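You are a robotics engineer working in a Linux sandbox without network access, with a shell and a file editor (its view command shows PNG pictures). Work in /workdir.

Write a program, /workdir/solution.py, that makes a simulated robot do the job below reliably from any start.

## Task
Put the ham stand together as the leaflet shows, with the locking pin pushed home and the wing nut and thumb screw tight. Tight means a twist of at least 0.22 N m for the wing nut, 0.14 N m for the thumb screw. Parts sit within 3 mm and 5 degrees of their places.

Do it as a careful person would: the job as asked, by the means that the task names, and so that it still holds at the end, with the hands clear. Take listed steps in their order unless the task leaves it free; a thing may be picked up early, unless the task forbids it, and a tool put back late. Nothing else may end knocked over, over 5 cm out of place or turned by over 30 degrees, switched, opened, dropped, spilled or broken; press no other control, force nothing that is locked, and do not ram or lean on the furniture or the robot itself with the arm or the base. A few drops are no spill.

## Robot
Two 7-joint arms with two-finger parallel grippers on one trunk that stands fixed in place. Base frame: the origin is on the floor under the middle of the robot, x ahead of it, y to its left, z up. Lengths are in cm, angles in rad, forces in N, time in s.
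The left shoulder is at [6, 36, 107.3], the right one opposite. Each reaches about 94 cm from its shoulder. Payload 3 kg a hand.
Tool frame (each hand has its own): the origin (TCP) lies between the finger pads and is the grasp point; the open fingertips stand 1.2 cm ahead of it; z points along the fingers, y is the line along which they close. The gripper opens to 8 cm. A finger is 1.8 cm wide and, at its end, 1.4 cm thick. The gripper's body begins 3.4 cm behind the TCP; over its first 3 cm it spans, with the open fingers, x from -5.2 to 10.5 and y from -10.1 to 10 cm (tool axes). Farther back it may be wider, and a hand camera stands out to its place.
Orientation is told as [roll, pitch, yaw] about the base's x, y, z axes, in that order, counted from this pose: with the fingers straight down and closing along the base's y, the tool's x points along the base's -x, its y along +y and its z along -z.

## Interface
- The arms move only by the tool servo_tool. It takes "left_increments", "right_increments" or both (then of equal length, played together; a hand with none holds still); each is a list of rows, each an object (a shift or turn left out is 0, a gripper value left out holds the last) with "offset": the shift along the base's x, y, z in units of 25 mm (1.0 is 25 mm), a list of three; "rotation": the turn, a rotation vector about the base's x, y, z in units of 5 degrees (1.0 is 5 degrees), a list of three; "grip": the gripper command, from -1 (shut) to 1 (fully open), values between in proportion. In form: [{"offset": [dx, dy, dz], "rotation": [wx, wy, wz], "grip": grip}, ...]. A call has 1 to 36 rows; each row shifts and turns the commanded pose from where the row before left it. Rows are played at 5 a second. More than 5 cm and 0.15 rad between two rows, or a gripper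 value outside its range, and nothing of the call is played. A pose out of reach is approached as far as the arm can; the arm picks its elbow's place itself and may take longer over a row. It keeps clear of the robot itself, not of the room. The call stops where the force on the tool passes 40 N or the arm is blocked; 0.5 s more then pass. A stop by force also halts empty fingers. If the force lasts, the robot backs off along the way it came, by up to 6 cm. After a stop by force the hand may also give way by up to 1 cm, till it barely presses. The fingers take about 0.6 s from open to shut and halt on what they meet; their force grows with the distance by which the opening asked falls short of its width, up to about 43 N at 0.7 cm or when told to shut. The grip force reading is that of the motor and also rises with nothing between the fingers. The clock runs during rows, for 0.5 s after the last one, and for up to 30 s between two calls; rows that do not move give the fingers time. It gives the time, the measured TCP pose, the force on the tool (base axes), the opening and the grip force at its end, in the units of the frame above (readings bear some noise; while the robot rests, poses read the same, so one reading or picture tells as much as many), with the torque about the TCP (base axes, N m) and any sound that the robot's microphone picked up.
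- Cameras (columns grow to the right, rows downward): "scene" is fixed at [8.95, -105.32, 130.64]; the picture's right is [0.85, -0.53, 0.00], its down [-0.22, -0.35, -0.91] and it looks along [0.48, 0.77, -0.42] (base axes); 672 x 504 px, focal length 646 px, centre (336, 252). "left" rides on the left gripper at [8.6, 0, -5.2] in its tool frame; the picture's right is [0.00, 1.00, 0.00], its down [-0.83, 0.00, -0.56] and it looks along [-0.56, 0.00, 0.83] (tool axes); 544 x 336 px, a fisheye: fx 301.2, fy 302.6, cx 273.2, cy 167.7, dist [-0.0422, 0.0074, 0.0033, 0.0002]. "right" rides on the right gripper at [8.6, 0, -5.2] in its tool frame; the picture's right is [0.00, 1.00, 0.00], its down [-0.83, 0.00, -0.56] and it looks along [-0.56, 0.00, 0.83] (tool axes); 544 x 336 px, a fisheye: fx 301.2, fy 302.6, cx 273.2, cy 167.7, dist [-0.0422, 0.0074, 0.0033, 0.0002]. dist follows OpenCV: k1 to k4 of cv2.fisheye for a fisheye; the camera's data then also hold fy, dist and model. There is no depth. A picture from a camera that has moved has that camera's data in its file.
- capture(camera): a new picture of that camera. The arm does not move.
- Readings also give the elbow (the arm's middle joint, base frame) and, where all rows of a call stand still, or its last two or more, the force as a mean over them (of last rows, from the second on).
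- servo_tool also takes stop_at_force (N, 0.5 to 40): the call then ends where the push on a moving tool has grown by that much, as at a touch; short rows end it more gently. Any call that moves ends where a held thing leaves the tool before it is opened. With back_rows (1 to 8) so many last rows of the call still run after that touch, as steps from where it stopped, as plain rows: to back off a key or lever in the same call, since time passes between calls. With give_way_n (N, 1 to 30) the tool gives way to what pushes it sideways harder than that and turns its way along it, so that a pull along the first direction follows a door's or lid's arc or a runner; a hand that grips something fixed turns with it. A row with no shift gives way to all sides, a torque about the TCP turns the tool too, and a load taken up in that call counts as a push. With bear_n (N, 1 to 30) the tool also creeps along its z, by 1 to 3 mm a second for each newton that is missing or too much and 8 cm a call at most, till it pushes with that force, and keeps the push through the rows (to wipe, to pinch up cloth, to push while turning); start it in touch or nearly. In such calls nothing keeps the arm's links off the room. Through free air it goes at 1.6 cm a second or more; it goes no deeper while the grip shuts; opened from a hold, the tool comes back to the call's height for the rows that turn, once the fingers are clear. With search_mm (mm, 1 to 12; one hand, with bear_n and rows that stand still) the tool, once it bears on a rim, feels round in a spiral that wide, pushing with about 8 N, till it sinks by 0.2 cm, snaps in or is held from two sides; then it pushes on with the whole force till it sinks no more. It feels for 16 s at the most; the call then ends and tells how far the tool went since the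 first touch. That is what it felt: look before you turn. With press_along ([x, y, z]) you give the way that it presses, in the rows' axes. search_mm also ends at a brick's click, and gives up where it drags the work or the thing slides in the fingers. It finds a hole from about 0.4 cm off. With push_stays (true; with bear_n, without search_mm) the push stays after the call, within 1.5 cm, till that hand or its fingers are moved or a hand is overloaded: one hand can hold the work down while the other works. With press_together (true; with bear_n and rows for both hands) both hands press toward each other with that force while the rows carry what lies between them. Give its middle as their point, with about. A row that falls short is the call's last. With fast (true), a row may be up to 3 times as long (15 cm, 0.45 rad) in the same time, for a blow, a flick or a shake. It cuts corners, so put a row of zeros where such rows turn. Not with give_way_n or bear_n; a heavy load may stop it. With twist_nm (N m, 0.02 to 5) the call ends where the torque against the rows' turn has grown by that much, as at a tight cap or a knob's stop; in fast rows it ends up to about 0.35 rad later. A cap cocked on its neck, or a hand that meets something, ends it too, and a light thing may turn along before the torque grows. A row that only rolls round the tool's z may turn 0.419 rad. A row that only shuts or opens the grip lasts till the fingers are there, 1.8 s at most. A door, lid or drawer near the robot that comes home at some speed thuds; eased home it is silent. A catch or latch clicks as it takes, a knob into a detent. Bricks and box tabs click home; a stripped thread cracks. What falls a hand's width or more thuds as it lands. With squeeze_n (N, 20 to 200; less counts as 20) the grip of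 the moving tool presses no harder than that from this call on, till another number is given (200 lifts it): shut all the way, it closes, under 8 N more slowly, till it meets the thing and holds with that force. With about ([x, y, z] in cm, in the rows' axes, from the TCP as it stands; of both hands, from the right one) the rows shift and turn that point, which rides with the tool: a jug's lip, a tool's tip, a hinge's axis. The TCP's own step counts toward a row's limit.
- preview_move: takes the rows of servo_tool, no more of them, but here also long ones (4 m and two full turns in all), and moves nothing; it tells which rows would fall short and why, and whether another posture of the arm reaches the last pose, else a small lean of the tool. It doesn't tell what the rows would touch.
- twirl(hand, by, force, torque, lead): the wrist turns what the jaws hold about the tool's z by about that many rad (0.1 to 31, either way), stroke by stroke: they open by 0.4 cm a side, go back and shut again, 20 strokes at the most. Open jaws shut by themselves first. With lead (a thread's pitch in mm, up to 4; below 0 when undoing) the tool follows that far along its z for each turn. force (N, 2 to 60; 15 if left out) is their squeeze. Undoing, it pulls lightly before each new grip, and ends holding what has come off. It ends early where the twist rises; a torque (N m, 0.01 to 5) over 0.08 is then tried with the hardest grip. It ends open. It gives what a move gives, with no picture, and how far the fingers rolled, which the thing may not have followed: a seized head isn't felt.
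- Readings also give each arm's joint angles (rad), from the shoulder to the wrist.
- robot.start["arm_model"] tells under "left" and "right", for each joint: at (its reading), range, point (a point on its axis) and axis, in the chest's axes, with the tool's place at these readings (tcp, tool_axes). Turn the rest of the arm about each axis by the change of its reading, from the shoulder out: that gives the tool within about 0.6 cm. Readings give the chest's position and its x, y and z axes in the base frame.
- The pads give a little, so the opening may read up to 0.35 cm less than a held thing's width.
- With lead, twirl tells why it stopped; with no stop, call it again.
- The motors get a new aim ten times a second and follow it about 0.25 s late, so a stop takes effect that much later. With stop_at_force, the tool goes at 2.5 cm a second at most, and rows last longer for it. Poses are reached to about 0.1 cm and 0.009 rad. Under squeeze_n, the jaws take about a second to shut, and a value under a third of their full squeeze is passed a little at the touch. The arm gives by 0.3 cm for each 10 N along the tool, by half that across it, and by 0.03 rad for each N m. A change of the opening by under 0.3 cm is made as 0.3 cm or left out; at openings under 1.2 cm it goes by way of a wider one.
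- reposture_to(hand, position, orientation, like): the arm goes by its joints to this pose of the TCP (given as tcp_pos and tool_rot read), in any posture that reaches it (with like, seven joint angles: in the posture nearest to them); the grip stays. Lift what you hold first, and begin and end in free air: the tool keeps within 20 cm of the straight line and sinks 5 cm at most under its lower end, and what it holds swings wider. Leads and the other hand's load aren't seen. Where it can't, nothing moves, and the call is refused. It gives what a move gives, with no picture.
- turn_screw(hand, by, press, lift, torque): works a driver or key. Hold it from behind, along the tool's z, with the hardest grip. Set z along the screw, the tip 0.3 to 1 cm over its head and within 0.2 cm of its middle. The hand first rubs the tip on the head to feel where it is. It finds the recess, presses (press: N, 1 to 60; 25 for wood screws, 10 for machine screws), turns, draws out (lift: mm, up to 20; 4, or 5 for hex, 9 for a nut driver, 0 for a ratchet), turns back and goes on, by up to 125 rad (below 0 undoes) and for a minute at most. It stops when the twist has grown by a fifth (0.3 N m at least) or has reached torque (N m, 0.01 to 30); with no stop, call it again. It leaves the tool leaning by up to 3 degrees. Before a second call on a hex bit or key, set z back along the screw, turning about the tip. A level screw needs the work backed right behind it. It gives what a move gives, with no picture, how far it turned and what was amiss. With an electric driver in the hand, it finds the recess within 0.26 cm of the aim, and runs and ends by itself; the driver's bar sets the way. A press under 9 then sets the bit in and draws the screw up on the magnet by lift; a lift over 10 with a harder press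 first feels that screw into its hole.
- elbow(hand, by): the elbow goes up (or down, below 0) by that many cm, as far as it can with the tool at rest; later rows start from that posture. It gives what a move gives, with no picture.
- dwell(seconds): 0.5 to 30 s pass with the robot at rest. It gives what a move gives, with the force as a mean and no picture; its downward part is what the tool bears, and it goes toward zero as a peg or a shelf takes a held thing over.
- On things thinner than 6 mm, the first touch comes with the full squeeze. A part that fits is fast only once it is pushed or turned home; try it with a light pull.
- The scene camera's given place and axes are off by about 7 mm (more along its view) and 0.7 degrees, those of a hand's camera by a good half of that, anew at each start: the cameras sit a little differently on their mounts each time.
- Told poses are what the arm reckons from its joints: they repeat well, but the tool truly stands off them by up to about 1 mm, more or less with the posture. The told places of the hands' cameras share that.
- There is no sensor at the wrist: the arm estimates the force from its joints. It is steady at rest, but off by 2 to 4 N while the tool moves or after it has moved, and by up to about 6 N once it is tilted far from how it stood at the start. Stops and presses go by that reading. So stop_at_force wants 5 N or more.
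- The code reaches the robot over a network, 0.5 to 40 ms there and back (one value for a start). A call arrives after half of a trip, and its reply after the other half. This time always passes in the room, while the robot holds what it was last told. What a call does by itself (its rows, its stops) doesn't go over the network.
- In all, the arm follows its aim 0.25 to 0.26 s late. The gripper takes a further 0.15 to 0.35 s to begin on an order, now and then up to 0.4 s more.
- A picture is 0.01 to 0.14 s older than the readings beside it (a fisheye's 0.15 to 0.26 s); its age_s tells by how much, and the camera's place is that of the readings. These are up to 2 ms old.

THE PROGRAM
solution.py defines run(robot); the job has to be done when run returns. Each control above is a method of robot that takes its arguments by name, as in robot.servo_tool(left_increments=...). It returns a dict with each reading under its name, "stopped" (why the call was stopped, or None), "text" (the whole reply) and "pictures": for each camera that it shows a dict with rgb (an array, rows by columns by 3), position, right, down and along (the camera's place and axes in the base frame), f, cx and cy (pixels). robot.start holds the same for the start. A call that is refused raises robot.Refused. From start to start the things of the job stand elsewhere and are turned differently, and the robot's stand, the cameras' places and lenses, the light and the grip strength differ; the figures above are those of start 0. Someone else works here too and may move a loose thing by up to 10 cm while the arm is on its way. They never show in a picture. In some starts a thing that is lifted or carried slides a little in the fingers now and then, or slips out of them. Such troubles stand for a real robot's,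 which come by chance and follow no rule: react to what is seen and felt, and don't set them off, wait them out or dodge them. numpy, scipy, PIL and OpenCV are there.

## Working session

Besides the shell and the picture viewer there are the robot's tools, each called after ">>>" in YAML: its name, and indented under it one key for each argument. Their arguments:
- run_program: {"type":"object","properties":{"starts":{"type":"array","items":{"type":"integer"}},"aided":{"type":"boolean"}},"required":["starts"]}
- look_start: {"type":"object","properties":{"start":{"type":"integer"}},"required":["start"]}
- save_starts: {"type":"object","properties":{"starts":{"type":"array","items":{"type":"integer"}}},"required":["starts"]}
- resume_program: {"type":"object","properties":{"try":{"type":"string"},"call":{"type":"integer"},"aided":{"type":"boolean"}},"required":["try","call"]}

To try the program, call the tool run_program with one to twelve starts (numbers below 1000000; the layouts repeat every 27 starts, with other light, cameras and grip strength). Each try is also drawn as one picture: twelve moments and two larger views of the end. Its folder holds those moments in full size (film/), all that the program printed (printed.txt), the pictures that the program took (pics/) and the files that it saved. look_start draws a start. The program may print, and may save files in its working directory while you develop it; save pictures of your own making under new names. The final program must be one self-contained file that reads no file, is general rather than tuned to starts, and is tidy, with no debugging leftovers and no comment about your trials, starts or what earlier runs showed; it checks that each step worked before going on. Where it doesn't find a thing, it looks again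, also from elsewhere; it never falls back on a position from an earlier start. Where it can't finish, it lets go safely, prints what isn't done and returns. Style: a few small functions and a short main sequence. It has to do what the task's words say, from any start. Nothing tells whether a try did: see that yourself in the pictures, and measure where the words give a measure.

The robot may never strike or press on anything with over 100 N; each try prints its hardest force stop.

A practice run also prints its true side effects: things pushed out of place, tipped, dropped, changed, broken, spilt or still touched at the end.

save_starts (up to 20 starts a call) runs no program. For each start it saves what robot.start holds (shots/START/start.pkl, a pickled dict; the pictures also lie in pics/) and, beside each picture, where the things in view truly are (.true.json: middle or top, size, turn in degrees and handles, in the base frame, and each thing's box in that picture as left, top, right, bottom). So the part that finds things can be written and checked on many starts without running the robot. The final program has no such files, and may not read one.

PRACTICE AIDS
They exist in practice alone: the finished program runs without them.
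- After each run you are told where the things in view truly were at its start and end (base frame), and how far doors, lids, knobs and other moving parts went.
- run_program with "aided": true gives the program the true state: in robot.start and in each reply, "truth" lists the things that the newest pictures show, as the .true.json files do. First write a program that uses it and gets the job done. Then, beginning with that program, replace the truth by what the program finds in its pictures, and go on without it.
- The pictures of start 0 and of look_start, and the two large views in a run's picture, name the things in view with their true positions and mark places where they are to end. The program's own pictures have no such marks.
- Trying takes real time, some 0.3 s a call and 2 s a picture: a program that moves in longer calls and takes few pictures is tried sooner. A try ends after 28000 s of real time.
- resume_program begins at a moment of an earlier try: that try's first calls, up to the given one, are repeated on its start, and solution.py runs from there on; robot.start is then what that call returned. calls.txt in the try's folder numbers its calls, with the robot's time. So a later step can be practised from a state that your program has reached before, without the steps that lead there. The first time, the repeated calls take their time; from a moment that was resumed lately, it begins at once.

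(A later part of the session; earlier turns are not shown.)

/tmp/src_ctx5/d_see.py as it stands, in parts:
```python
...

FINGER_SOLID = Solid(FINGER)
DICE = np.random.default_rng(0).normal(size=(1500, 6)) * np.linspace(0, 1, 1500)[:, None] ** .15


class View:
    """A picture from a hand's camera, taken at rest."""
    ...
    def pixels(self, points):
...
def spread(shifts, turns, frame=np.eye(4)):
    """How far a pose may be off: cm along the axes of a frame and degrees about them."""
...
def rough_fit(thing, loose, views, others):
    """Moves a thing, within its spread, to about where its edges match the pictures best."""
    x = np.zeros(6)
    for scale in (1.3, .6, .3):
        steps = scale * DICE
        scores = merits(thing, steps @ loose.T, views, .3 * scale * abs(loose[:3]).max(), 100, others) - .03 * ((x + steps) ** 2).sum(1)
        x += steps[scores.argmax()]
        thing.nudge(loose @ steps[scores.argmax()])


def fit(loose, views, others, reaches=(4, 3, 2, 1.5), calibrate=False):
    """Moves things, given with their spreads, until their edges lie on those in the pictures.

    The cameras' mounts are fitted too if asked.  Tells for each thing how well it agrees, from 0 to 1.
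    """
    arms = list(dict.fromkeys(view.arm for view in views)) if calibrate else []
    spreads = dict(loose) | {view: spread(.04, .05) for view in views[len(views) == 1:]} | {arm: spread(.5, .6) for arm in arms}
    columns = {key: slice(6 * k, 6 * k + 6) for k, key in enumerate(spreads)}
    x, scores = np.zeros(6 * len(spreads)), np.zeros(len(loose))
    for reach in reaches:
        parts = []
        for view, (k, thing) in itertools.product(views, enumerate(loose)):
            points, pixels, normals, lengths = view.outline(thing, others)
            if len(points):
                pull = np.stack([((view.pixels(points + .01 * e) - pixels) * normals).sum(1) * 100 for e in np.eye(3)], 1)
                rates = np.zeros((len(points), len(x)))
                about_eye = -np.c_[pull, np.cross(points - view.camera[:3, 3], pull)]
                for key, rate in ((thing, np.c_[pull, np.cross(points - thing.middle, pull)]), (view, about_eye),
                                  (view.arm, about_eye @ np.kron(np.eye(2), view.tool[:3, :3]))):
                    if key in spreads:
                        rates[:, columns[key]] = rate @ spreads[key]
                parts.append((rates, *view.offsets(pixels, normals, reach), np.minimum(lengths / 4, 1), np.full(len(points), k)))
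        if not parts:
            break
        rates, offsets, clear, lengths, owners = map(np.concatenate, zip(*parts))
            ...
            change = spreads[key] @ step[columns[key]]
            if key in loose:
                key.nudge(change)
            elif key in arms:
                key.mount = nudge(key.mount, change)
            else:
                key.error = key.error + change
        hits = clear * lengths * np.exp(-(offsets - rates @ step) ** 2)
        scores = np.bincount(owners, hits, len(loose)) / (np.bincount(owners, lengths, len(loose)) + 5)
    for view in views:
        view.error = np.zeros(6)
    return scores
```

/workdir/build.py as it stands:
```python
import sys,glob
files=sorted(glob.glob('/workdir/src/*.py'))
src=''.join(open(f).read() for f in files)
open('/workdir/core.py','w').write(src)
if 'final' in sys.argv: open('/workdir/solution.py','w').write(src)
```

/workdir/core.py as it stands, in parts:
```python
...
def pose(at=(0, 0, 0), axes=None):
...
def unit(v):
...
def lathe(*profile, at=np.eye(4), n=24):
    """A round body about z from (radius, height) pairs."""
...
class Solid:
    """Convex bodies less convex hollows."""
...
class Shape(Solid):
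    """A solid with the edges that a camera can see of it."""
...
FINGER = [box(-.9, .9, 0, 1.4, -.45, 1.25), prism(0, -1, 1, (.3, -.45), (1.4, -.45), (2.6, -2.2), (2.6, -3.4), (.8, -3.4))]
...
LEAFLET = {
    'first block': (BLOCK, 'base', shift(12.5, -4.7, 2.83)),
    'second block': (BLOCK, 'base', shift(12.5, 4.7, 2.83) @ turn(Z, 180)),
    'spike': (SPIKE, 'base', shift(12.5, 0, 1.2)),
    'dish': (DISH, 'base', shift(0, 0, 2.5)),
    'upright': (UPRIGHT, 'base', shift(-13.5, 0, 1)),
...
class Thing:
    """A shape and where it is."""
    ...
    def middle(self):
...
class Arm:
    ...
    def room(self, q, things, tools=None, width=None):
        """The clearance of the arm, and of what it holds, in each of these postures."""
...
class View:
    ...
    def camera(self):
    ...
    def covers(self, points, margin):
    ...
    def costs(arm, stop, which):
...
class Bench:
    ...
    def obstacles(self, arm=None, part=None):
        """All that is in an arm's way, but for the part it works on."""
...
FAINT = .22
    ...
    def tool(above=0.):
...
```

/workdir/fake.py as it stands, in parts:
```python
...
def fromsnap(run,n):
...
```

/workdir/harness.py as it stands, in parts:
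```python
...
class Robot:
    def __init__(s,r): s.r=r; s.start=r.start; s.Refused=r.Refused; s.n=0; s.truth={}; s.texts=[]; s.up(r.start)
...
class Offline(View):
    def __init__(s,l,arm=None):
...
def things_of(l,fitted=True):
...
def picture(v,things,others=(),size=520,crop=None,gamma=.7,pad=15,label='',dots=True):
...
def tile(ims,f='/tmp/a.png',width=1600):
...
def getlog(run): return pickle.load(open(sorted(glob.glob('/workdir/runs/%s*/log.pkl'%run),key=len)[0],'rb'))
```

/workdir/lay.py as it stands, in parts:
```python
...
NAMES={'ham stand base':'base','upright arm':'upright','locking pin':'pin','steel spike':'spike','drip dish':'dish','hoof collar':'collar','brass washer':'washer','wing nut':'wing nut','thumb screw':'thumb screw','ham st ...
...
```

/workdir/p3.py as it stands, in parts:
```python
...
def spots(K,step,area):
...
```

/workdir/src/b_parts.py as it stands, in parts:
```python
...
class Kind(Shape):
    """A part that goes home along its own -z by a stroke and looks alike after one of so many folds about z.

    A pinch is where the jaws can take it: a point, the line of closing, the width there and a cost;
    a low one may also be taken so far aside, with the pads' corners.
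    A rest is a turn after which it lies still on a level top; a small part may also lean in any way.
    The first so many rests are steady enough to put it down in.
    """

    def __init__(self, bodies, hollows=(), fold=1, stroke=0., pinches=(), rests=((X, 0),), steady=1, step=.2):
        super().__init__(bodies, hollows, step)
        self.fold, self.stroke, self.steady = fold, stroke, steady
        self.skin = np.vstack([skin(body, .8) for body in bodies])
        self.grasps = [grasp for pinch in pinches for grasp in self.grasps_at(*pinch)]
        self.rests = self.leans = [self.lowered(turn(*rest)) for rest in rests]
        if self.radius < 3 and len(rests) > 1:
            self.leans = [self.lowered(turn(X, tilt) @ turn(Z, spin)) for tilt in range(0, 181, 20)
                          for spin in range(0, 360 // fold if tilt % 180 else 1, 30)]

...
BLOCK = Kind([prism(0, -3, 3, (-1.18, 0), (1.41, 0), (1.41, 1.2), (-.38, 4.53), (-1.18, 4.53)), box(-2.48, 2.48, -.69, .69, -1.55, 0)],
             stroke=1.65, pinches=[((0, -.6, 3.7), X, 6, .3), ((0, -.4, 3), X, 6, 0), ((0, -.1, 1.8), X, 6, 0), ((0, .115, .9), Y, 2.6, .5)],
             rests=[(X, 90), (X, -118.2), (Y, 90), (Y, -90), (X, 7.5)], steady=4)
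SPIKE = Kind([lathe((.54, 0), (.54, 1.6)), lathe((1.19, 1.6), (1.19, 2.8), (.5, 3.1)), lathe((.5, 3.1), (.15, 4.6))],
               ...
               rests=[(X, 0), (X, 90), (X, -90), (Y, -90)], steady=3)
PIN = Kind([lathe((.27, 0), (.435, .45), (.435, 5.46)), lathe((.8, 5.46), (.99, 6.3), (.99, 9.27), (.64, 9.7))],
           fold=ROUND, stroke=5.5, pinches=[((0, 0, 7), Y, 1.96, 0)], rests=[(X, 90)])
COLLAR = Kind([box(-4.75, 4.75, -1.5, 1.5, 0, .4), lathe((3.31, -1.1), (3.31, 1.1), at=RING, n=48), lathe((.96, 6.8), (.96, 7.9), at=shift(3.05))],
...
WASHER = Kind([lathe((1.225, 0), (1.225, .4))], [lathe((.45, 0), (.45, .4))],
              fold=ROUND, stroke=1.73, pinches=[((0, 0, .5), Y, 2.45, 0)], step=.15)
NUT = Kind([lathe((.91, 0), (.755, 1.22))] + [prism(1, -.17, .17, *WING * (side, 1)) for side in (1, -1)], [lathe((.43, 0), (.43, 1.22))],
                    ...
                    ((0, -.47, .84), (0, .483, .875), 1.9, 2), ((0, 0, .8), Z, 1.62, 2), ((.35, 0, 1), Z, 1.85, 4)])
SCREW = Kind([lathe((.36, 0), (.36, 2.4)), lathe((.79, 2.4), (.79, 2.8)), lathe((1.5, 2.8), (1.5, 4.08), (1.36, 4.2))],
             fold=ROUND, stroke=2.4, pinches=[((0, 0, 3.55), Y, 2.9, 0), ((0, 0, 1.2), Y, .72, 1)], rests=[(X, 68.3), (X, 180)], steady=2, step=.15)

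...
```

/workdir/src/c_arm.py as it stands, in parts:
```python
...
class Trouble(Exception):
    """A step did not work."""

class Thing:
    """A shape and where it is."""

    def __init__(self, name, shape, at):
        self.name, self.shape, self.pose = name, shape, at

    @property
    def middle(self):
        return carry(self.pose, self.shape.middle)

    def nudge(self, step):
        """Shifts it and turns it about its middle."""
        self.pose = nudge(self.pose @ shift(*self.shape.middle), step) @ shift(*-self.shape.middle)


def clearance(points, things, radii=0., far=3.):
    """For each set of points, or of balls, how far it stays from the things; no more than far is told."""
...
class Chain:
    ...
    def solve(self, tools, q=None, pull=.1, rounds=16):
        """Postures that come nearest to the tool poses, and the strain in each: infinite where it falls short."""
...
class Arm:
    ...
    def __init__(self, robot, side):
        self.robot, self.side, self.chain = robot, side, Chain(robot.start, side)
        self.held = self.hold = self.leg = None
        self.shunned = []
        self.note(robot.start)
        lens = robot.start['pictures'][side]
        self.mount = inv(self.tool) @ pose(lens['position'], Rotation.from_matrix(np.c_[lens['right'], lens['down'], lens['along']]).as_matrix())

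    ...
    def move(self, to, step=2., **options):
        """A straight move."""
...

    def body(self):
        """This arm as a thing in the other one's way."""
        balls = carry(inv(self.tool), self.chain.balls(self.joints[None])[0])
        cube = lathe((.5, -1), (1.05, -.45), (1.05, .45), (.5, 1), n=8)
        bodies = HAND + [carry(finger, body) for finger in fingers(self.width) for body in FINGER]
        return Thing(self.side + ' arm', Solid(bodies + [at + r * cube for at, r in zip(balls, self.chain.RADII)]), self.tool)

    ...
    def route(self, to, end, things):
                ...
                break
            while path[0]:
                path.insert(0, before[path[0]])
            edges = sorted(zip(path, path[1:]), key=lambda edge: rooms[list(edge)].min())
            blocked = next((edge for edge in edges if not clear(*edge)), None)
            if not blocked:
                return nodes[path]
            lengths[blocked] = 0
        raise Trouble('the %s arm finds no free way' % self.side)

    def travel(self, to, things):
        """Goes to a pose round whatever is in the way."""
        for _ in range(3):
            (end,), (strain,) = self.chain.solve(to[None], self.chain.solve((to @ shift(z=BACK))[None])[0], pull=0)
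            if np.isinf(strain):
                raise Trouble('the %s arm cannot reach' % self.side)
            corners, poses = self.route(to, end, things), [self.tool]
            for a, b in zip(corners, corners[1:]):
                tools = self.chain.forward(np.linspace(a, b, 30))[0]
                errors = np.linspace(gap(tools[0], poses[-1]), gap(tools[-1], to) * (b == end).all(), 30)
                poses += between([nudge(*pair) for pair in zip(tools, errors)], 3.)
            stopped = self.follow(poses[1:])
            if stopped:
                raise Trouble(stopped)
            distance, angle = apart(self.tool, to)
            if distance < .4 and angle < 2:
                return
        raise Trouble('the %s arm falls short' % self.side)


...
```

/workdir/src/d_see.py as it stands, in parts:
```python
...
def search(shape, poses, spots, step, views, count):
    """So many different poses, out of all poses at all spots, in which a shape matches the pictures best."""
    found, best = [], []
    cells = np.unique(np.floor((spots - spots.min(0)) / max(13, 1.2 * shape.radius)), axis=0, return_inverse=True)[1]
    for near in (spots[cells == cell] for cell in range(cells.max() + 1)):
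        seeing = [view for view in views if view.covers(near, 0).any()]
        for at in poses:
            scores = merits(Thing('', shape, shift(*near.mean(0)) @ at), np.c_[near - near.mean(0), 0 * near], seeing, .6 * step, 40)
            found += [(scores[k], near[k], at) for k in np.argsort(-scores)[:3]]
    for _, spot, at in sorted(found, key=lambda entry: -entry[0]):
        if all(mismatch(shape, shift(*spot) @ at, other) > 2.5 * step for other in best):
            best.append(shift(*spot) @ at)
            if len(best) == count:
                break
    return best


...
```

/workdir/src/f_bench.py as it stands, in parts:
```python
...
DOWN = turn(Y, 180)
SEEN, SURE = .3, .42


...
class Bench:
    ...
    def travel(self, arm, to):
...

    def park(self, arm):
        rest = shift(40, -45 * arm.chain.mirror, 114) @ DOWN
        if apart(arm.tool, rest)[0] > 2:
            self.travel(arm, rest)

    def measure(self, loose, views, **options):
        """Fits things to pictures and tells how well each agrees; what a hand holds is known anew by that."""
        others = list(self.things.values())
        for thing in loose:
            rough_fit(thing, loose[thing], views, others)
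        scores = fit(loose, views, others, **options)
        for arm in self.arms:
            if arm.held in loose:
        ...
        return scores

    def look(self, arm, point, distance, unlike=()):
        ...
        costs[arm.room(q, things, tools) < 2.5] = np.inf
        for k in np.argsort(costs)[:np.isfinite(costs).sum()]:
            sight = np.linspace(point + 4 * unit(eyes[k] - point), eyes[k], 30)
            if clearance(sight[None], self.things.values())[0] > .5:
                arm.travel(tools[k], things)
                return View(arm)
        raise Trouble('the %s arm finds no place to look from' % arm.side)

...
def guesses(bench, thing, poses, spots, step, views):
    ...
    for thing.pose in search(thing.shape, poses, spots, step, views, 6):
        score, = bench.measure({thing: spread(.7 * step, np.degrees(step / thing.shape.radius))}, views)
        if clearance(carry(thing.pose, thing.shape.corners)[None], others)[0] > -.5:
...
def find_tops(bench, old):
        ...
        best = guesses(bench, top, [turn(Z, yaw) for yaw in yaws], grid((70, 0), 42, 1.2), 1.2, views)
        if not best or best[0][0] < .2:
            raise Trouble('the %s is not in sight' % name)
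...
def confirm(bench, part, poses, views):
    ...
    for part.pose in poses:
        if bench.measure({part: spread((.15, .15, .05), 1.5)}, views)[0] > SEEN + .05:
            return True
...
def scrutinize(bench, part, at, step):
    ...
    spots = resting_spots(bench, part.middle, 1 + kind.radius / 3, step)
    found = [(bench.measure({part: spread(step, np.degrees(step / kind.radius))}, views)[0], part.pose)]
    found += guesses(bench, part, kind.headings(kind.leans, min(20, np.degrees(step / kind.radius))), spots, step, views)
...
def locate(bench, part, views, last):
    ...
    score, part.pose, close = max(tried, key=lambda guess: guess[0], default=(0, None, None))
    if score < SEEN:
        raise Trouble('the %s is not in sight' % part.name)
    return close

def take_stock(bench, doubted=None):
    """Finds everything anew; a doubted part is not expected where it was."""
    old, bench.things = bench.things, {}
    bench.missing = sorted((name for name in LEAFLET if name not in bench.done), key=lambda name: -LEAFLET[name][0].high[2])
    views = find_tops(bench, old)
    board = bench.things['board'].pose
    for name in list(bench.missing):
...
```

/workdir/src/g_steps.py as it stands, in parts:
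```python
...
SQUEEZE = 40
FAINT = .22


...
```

View /tmp/a.png

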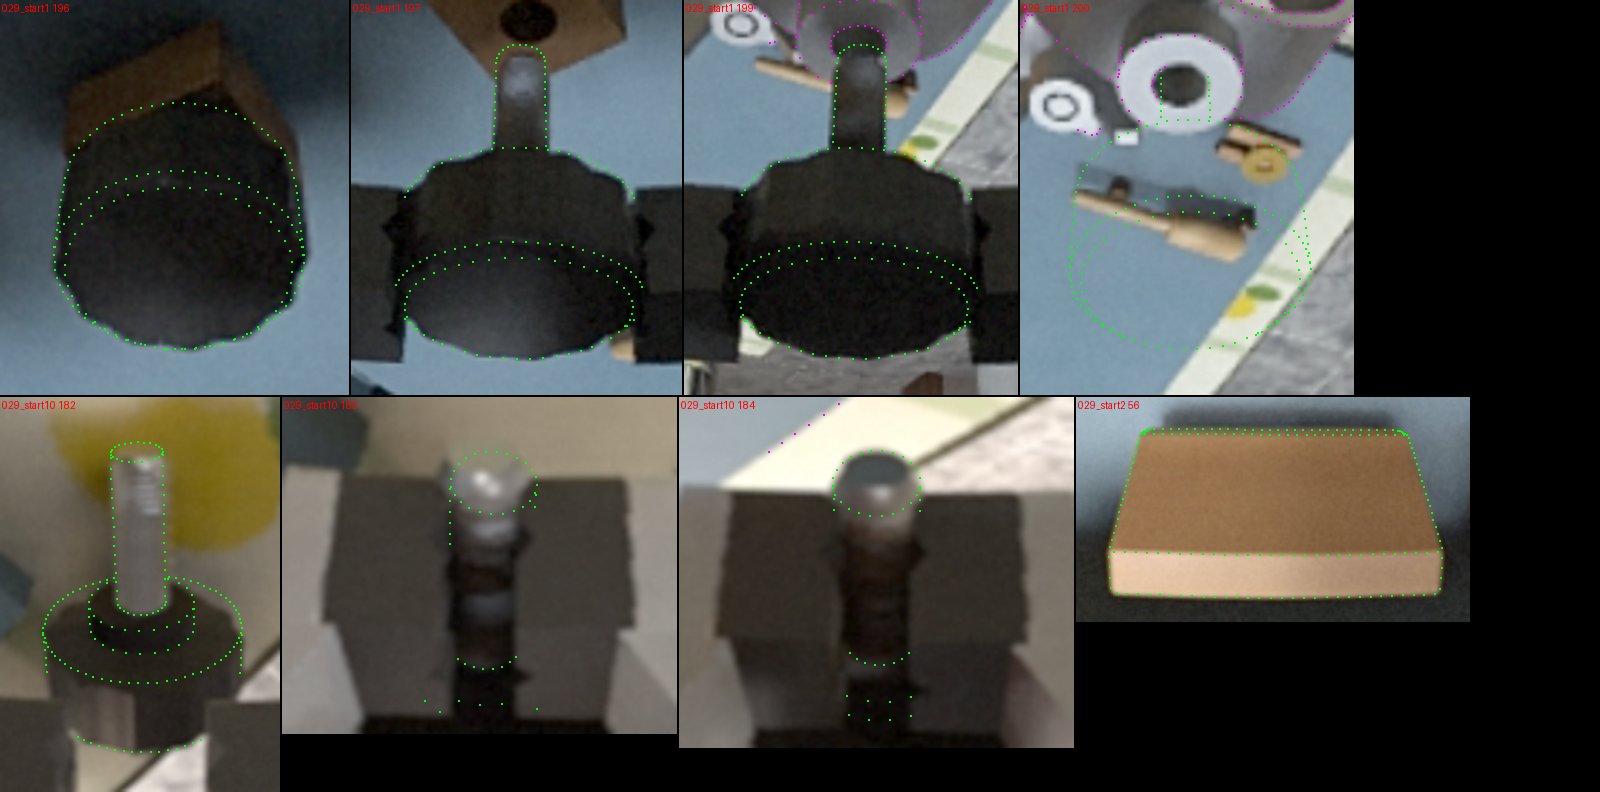

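```bash
cd /workdir && cat > x4.py <<'E'
from harness import *
ims=[]
for run in ('029_start10','029_start1','026'):
    L=getlog(run); c=[]
    for i,l in enumerate(L):
        if 'thumb screw' in l.get('fits',{}) and not l['held']:
            v=Offline(l); T=things_of(l); t=T['thumb screw']; d=np.linalg.norm(v.camera[:3,3]-t.middle)
            if d<20 and abs(t.pose[2,2])<.8 and v.covers(t.middle[None],-20)[0] and l['fits']['thumb screw'][1]>.27: c.append((i,v,t,T))
    for i,v,t,T in c[:4]: ims.append(picture(v,[t],T.values(),395,[t],pad=8,gamma=.45,label='%s %d'%(run,i)))
tile(ims[:8])
E
python x4.py
```

```text
(no output)
```

View /tmp/a.png

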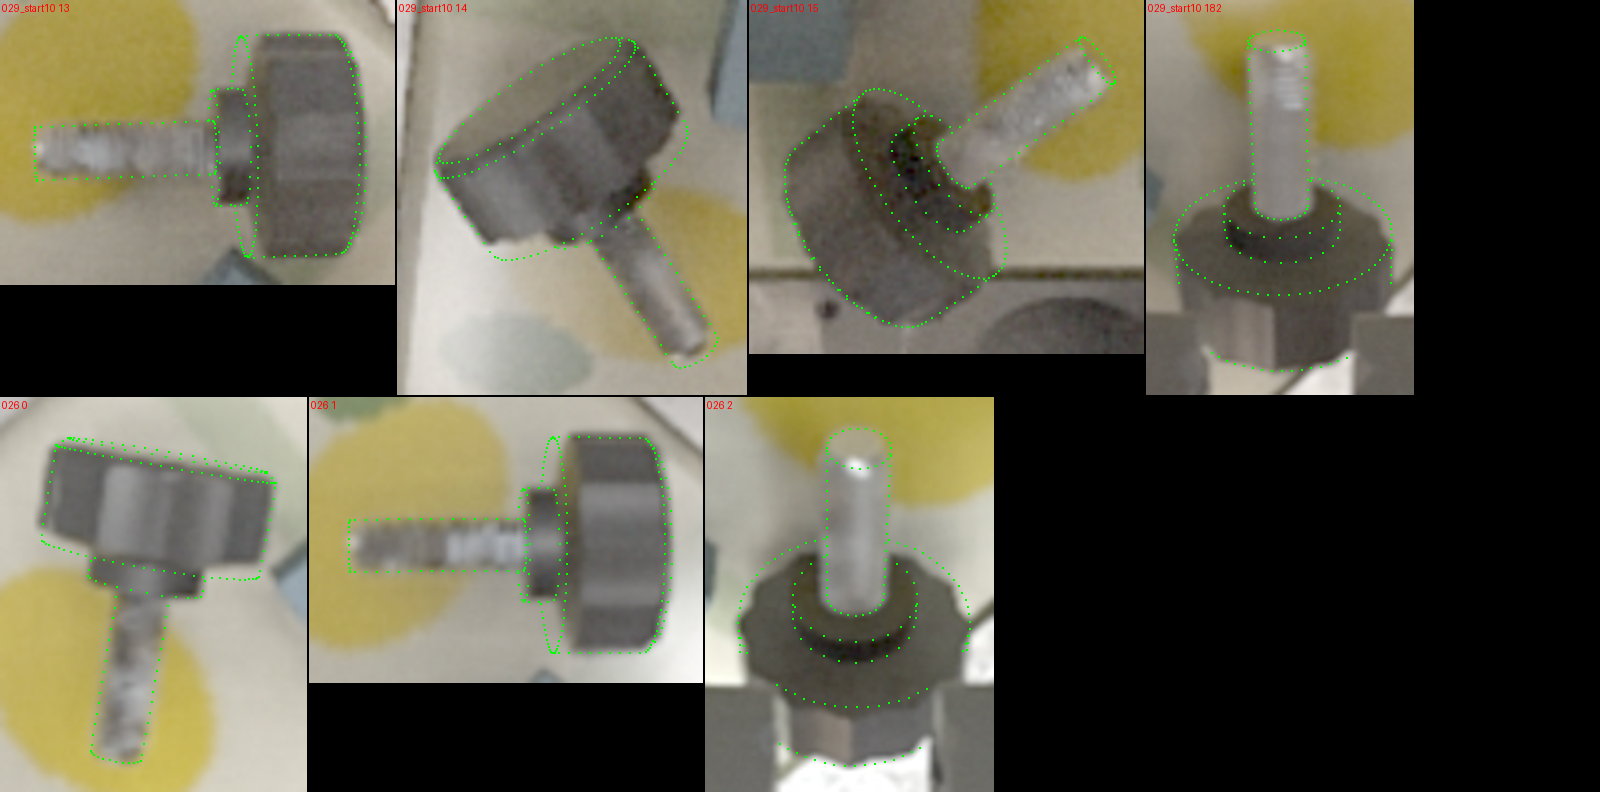

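```bash
cd /workdir && cp -r src /tmp/src_ctx6 && python - <<'E'
import re
p='src/d_see.py'; s=open(p).read()
s=s.replace('''    The cameras' mounts are fitted too if asked.  Tells for each thing how well it agrees, from 0 to 1.
''','''    Each outline may look a little swollen, and the cameras' mounts are fitted too if asked.
    Tells for each thing how well it agrees, from 0 to 1; one that is out of sight gets a middling score.
''')
s=s.replace("x, scores = np.zeros(6 * len(spreads)), np.zeros(len(loose))","x, scores = np.zeros(6 * len(spreads) + len(loose)), np.full(len(loose), UNSEEN)")
s=s.replace('''                about_eye = -np.c_''','''                rates[:, -1 - k] = .6 * np.tanh(((pixels - pixels.mean(0)) * normals).sum(1) / 3)
                about_eye = -np.c_''')
s=s.replace('''        x += step
        for key''','''        x[:-len(loose)] += step[:-len(loose)]
        for key''')
s=s.replace("scores = np.bincount(owners, hits, len(loose)) / (np.bincount(owners, lengths, len(loose)) + 5)","scores = (np.bincount(owners, hits, len(loose)) + 8 * UNSEEN) / (np.bincount(owners, lengths, len(loose)) + 8)")
s=s.replace("FINGER_SOLID = Solid(FINGER)\n","FINGER_SOLID = Solid(FINGER)\nFAINT, UNSEEN, SEEN, SURE = .22, .26, .32, .42\n")
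open(p,'w').write(s)
p='src/f_bench.py'; s=open(p).read(); s=s.replace("SEEN, SURE = .3, .42\n",""); open(p,'w').write(s)
p='src/g_steps.py'; s=open(p).read(); s=s.replace("FAINT = .22\n",""); open(p,'w').write(s)
E
python build.py; cat > mfit2.py <<'E'
"refine a part's model on logged views: mfit2.py NAME"
from harness import *
name=sys.argv[1]
M={'thumb screw':(lambda p:Shape([lathe((p[0]-p[6],0),(p[0],.12),(p[0],p[1])),lathe((p[2],p[1]),(p[2],p[3])),lathe((p[4],p[3]),(p[4],p[5]))],step=.15),[.36,2.42,.79,3.0,1.48,4.2,.08]),
 'pin':(lambda p:Shape([lathe((p[0],0),(p[1],p[2]),(p[1],p[3])),lathe((p[4],p[3]),(p[5],p[6]),(p[5],p[7]),(p[8],9.7))],step=.2),[.27,.435,.45,5.46,.8,.99,6.3,9.27,.64])}
make,p=M[name]; p=np.array(p); data=[]
for run in ('029_start10','029_start1','029_start0','029_start2','026'):
    L=getlog(run)
    for i,l in enumerate(L):
        if name in l.get('fits',{}) and l['fits'][name][1]>.26:
            v=Offline(l); T=things_of(l); t=T[name]; d=np.linalg.norm(v.camera[:3,3]-t.middle)
            if d<24 and v.covers(t.middle[None],-20)[0]: data.append((v,t.pose,[x for x in T.values() if x is not t and np.linalg.norm(x.middle-t.middle)<25]))
data=data[::1+len(data)//36]; print(len(data))
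def score(sh): return np.mean([fit({Thing(name,sh,P):spread(.08,1.5)},[v],T,(3,2,1.5))[0] for v,P,T in data])
print('now',score(LEAFLET[name][0])); best=score(make(p)); print(best)
for h in (.05,.025):
    for k in range(len(p)):
        for sg in (1,-1):
            for _ in range(4):
                q=p.copy(); q[k]+=sg*h; s=score(make(q))
                if s>best+.0005: best,p=s,q
                else: break
    print(p.round(3),best)
E
export OMP_NUM_THREADS=1; (python mfit2.py 'thumb screw' > /tmp/m1 2>&1 &) ; python mfit2.py pin; sleep 20; cat /tmp/m1
```

```text
26
now 0.4675802792914053
0.4675802792914053
[0.32  0.435 0.45  5.46  0.8   0.99  6.3   9.27  0.69 ] 0.5017095535820778
[0.295 0.435 0.425 5.485 0.8   0.99  6.325 9.27  0.69 ] 0.5062190402510905
31
now 0.3609684085413703
0.3695485731012595
[0.36 2.42 0.79 2.9  1.48 4.2  0.03] 0.37283482326402323
[0.385 2.42  0.79  2.9   1.505 4.15  0.03 ] 0.3865848058274074
```

```bash
cd /workdir && python - <<'E'
p='src/b_parts.py'; s=open(p).read()
s=s.replace("PIN = Kind([lathe((.27, 0), (.435, .45), (.435, 5.46)), lathe((.8, 5.46), (.99, 6.3), (.99, 9.27), (.64, 9.7))],","PIN = Kind([lathe((.3, 0), (.435, .43), (.435, 5.47)), lathe((.8, 5.47), (.99, 6.3), (.99, 9.27), (.69, 9.7))],")
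s=s.replace("SCREW = Kind([lathe((.36, 0), (.36, 2.4)), lathe((.79, 2.4), (.79, 2.8)), lathe((1.5, 2.8), (1.5, 4.08), (1.36, 4.2))],","SCREW = Kind([lathe((.37, 0), (.37, 2.42)), lathe((.79, 2.42), (.79, 2.98)), lathe((1.49, 2.98), (1.49, 4.18))],")
open(p,'w').write(s)
E
python build.py; cat > x5.py <<'E'
from harness import *
D=collections.defaultdict(list)
for run in ('029_start10','029_start1','029_start0','029_start2'):
    L=getlog(run)
    for i,l in enumerate(L):
        for name in ('thumb screw','wing nut','pin'):
          if name in l.get('fits',{}) and len(l['fits'])<3:
            v=Offline(l); T=things_of(l); t=T[name]; d=np.linalg.norm(v.camera[:3,3]-t.middle)
            c=[np.array(x['centre']) for x in l['truth'] if NAMES.get(x['name'])==name]
            if d<24 and v.covers(t.middle[None],-20)[0] and c: D[name].append((v,t.pose,[x for x in T.values() if x is not t],np.linalg.norm(c[0]-t.middle)<.45,l['held']==name))
for name,data in D.items():
    sh=LEAFLET[name][0]
    for mode in (0,1):
        if mode: sh.sharp=sh.sharp&False
        r=np.array([fit({Thing(name,sh,P):spread(.08,1.5)},[v],T,(3,2,1.5))[0] for v,P,T,ok,h in data]); ok=np.array([d[3] for d in data]); h=np.array([d[4] for d in data])
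        print(name,mode,'free',np.percentile(r[ok&~h],[0,10,50]).round(2),'held',np.percentile(r[ok&h],[0,10,50]).round(2),'wrong',(~ok).sum(),np.percentile(np.r_[r[~ok],0],[50,90,100]).round(2))
E
python x5.py
```

```text
thumb screw 0 free [0.32 0.32 0.33] held [0.25 0.27 0.36] wrong 85 [0.18 0.24 0.42]
thumb screw 1 free [0.39 0.4  0.41] held [0.26 0.28 0.38] wrong 85 [0.18 0.25 0.42]
pin 0 free [0.39 0.4  0.47] held [0.33 0.35 0.43] wrong 8 [0.2  0.47 0.49]
pin 1 free [0.44 0.47 0.54] held [0.41 0.42 0.49] wrong 8 [0.22 0.5  0.52]
wing nut 0 free [0.17 0.27 0.44] held [0.16 0.31 0.46] wrong 20 [0.16 0.21 0.31]
wing nut 1 free [0.19 0.28 0.45] held [0.16 0.31 0.46] wrong 20 [0.15 0.23 0.28]
```

```bash
cd /workdir && sed -n '/^ *830 /,/^ *866 /p' runs/029_start10/trace.txt | grep -v 'scrut' | cut -c1-210 | tail -8; cat > x6.py <<'E'
from fake import *
L=getlog('029_start10'); l=[l for l in L if l['n']<=866][-1]; print(l['n'],l['side'],l['tool'][:3,3].round(),l['tool'][:3,2].round(2))
robot,bench=fromsnap('029_start10',870)
for a in bench.arms:
    print(a.side,a.tool[:3,3].round(),a.joints.round(2),[(t.name,round(a.room(a.joints[None],[t])[0],1)) for t in bench.obstacles(a) if a.room(a.joints[None],[t])[0]<2.9])
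E
python x6.py
```

```text
 830 1396 1924    [830 servo_tool] stopped in row 2 (right hand): the held thing left the tool; the commanded pose is now the measured one
 830 1396 1924 Trouble with the washer: the washer has slipped out
 830 1396 1924    at install:1455 stand_in:1277 offer:1270 fetch:1226 pick:1139 move:471 follow:465 play:458 note:454
 834 1402 1929 stock ('washer',)
 866 1480 2018    cal [0.61 0.51 0.55 0.55 0.52 0.45 0.52 0.51 0.49] boa[-0.  -0.1 -0. ] bas[-0.  -0.1 -0. ] fir[-0.  -0.1  0.1] sec[-0.  -0.1  0.1] spi[ 0. -0.  0.] dis[ 0.1 -0.2  0.1] upr[-0.   0.   0.1] pin[
866 right [62. -7. 98.] [ 0.39 -0.33 -0.86]
left [ 40.  45. 117.] [-0.4  -0.67  0.11  2.42  0.07  1.38 -0.32] []
right [ 61.  -5. 101.] [ 1.58  0.46 -1.05  2.   -0.16  0.76  1.42] []
```

```bash
cd /workdir && python - <<'E'
def sub(p,*pairs):
    s=open(p).read()
    for a,b in pairs:
        assert s.count(a)==1,(p,a[:60],s.count(a)); s=s.replace(a,b)
    open(p,'w').write(s)
sub('src/b_parts.py',
('''    The first so many rests are steady enough to put it down in.
''','''    The first so many rests are steady enough to put it down in.  A plain part shows nothing but its rim.
'''),
("steady=1, step=.2):\n        super().__init__(bodies, hollows, step)\n        self.fold, self.stroke, self.steady = fold, stroke, steady",
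 "steady=1, step=.2, plain=False):\n        super().__init__(bodies, hollows, step)\n        self.fold, self.stroke, self.steady = fold, stroke, steady\n        self.sharp &= not plain"),
("((0, .115, .9), Y, 2.6, .5)],\n             rests=[(X, 90), (X, -118.2), (Y, 90), (Y, -90), (X, 7.5)], steady=4)",
 "((0, .115, .5), Y, 2.6, 1.5)],\n             rests=[(X, 0), (X, 90), (X, -118.2), (Y, 90), (Y, -90)], steady=5)"),
("Y, 1.96, 0)], rests=[(X, 90)])","Y, 1.96, 0)], rests=[(X, 90)], plain=True)"),
("pinches=[((0, 0, .5), Y, 2.45, 0)], step=.15)","pinches=[((0, 0, .1), Y, 2.45, 0), ((0, 0, .4), Y, 2.45, 4)], step=.15)"),
("pinches=[((0, 0, 3.55), Y, 2.9, 0), ((0, 0, 1.2), Y, .72, 1)], rests=[(X, 68.3), (X, 180)], steady=2, step=.15)",
 "pinches=[((0, 0, 3.55), Y, 2.9, 0)], rests=[(X, 68.6), (X, 180)], steady=2, step=.15, plain=True)"))
sub('src/c_arm.py',
('''    def body(self):
        """This arm as a thing in the other one's way."""''','''    def body(self):
        """This arm as a thing in the other one's way."""'''),
('''        self.held = self.hold = self.leg = None
''','''        self.held = self.hold = self.leg = None
'''))
sub('src/f_bench.py',
('''    def park(self, arm):''','''    def approach(self, arm, to, **options):
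        """A straight move to a pose near by, if the arm has room there."""
        if arm.room(arm.chain.solve(to[None], arm.joints, pull=0)[0], self.obstacles(arm), to[None])[0] < -.4:
            raise Trouble('the %s arm has no room' % arm.side)
        arm.move(to, **options)

    def park(self, arm):'''),
('''        """Fits things to pictures and tells how well each agrees; what a hand holds is known anew by that."""
        others = list(self.things.values())
        for thing in loose:
            rough_fit(thing, loose[thing], views, others)
        scores = fit(loose, views, others, **options)
''','''        """Fits things to pictures and tells how well each agrees; one that scores too little keeps its pose."""
        others, poses = list(self.things.values()), [thing.pose for thing in loose]
        for thing in loose:
            rough_fit(thing, loose[thing], views, others)
        scores = fit(loose, views, others)
        for thing, score, before in zip(loose, scores, poses):
            thing.pose = thing.pose if score >= least else before
'''),
("def measure(self, loose, views, **options):","def measure(self, loose, views, least=UNSEEN + .02):"),
('''        for k in np.argsort(costs)[:np.isfinite(costs).sum()]:
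            sight = np.linspace(point + 4 * unit(eyes[k] - point), eyes[k], 30)
            if clearance(sight[None], self.things.values())[0] > .5:
                arm.travel(tools[k], things)
                return View(arm)
''','''        costs[clearance(np.linspace(point + 4 * unit(eyes - point), eyes, 30, axis=1), self.things.values()) < .5] = np.inf
        for k in np.argsort(costs)[:np.isfinite(costs).sum()][:20:5]:
            with contextlib.suppress(NoWay):
                arm.travel(tools[k], things)
                return View(arm)
'''),
('''    score, = bench.measure({thing: spread(.7 * step, np.degrees(step / thing.shape.radius))}, views)''',
 '''    score, = bench.measure({thing: spread(.7 * step, np.degrees(step / thing.shape.radius))}, views, 0)'''),
('''    found = [(bench.measure({part: spread(step, np.degrees(step / kind.radius))}, views)[0], part.pose)]''',
 '''    found = [(bench.measure({part: spread(step, np.degrees(step / kind.radius))}, views, 0)[0], part.pose)]'''),
('''    if score < SEEN:
        raise Trouble('the %s is not in sight' % part.name)''','''    if score < (SEEN if kind.radius < 3 else SURE - .02):
        raise Trouble('the %s is not in sight' % part.name)'''),
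("views)[0] > SEEN + .05:","views)[0] > SEEN + .04:"),
("if not best or best[0][0] < .2:","if not best or best[0][0] < FAINT:"),
('''def take_stock(bench, doubted=None):
    """Finds everything anew; a doubted part is not expected where it was."""
    old, bench.things = bench.things, {}
''','''def take_stock(bench, doubted=None):
    """Finds everything anew; a doubted part is not expected where it was."""
    old, bench.things = bench.things, {}
    bench.known |= old
    old = bench.known
'''))
sub('src/c_arm.py',
('''class Thing:
''','''class NoWay(Trouble):
    """An arm cannot get to a pose."""


class Thing:
'''),
("raise Trouble('the %s arm finds no free way' % self.side)","raise NoWay('the %s arm finds no free way' % self.side)"),
("raise Trouble('the %s arm cannot reach' % self.side)","raise NoWay('the %s arm cannot reach' % self.side)"),
("raise Trouble('the %s arm falls short' % self.side)","raise NoWay('the %s arm falls short' % self.side)"))
sub('src/d_see.py',
('''    found, best = [], []
    cells = np.unique(np.floor((spots - spots.min(0)) /''','''    found, best = [], []
    cells = np.unique(np.floor((spots - spots.min(0, initial=1e3)) /'''),
("for cell in range(cells.max() + 1)):","for cell in set(cells)):"))
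E
python - <<'E'
from harness import *
L=getlog('029_start2'); print(L[56]['width'],[round(l['width'],2) for l in L if not l['held'] and l['width']<7.9 and 'fits' in l and len(l['fits'])==1][:40])
E
```

```text
8.01 [6.81, 6.84, 4.39, 7.8, 4.97, 4.45, 3.12, 4.21, 4.29, 2.42, 2.34, 2.34, 2.34, 2.34, 4.89, 4.94, 2.34, 2.34, 2.34, 2.34, 2.34, 2.34, 2.34, 2.34, 2.34, 2.34, 2.34, 2.34, 4.94, 4.94, 4.94, 4.94, 4.94, 4.94, 4.24, 4.26, 4.16, 4.29, 4.26, 4.29]
```

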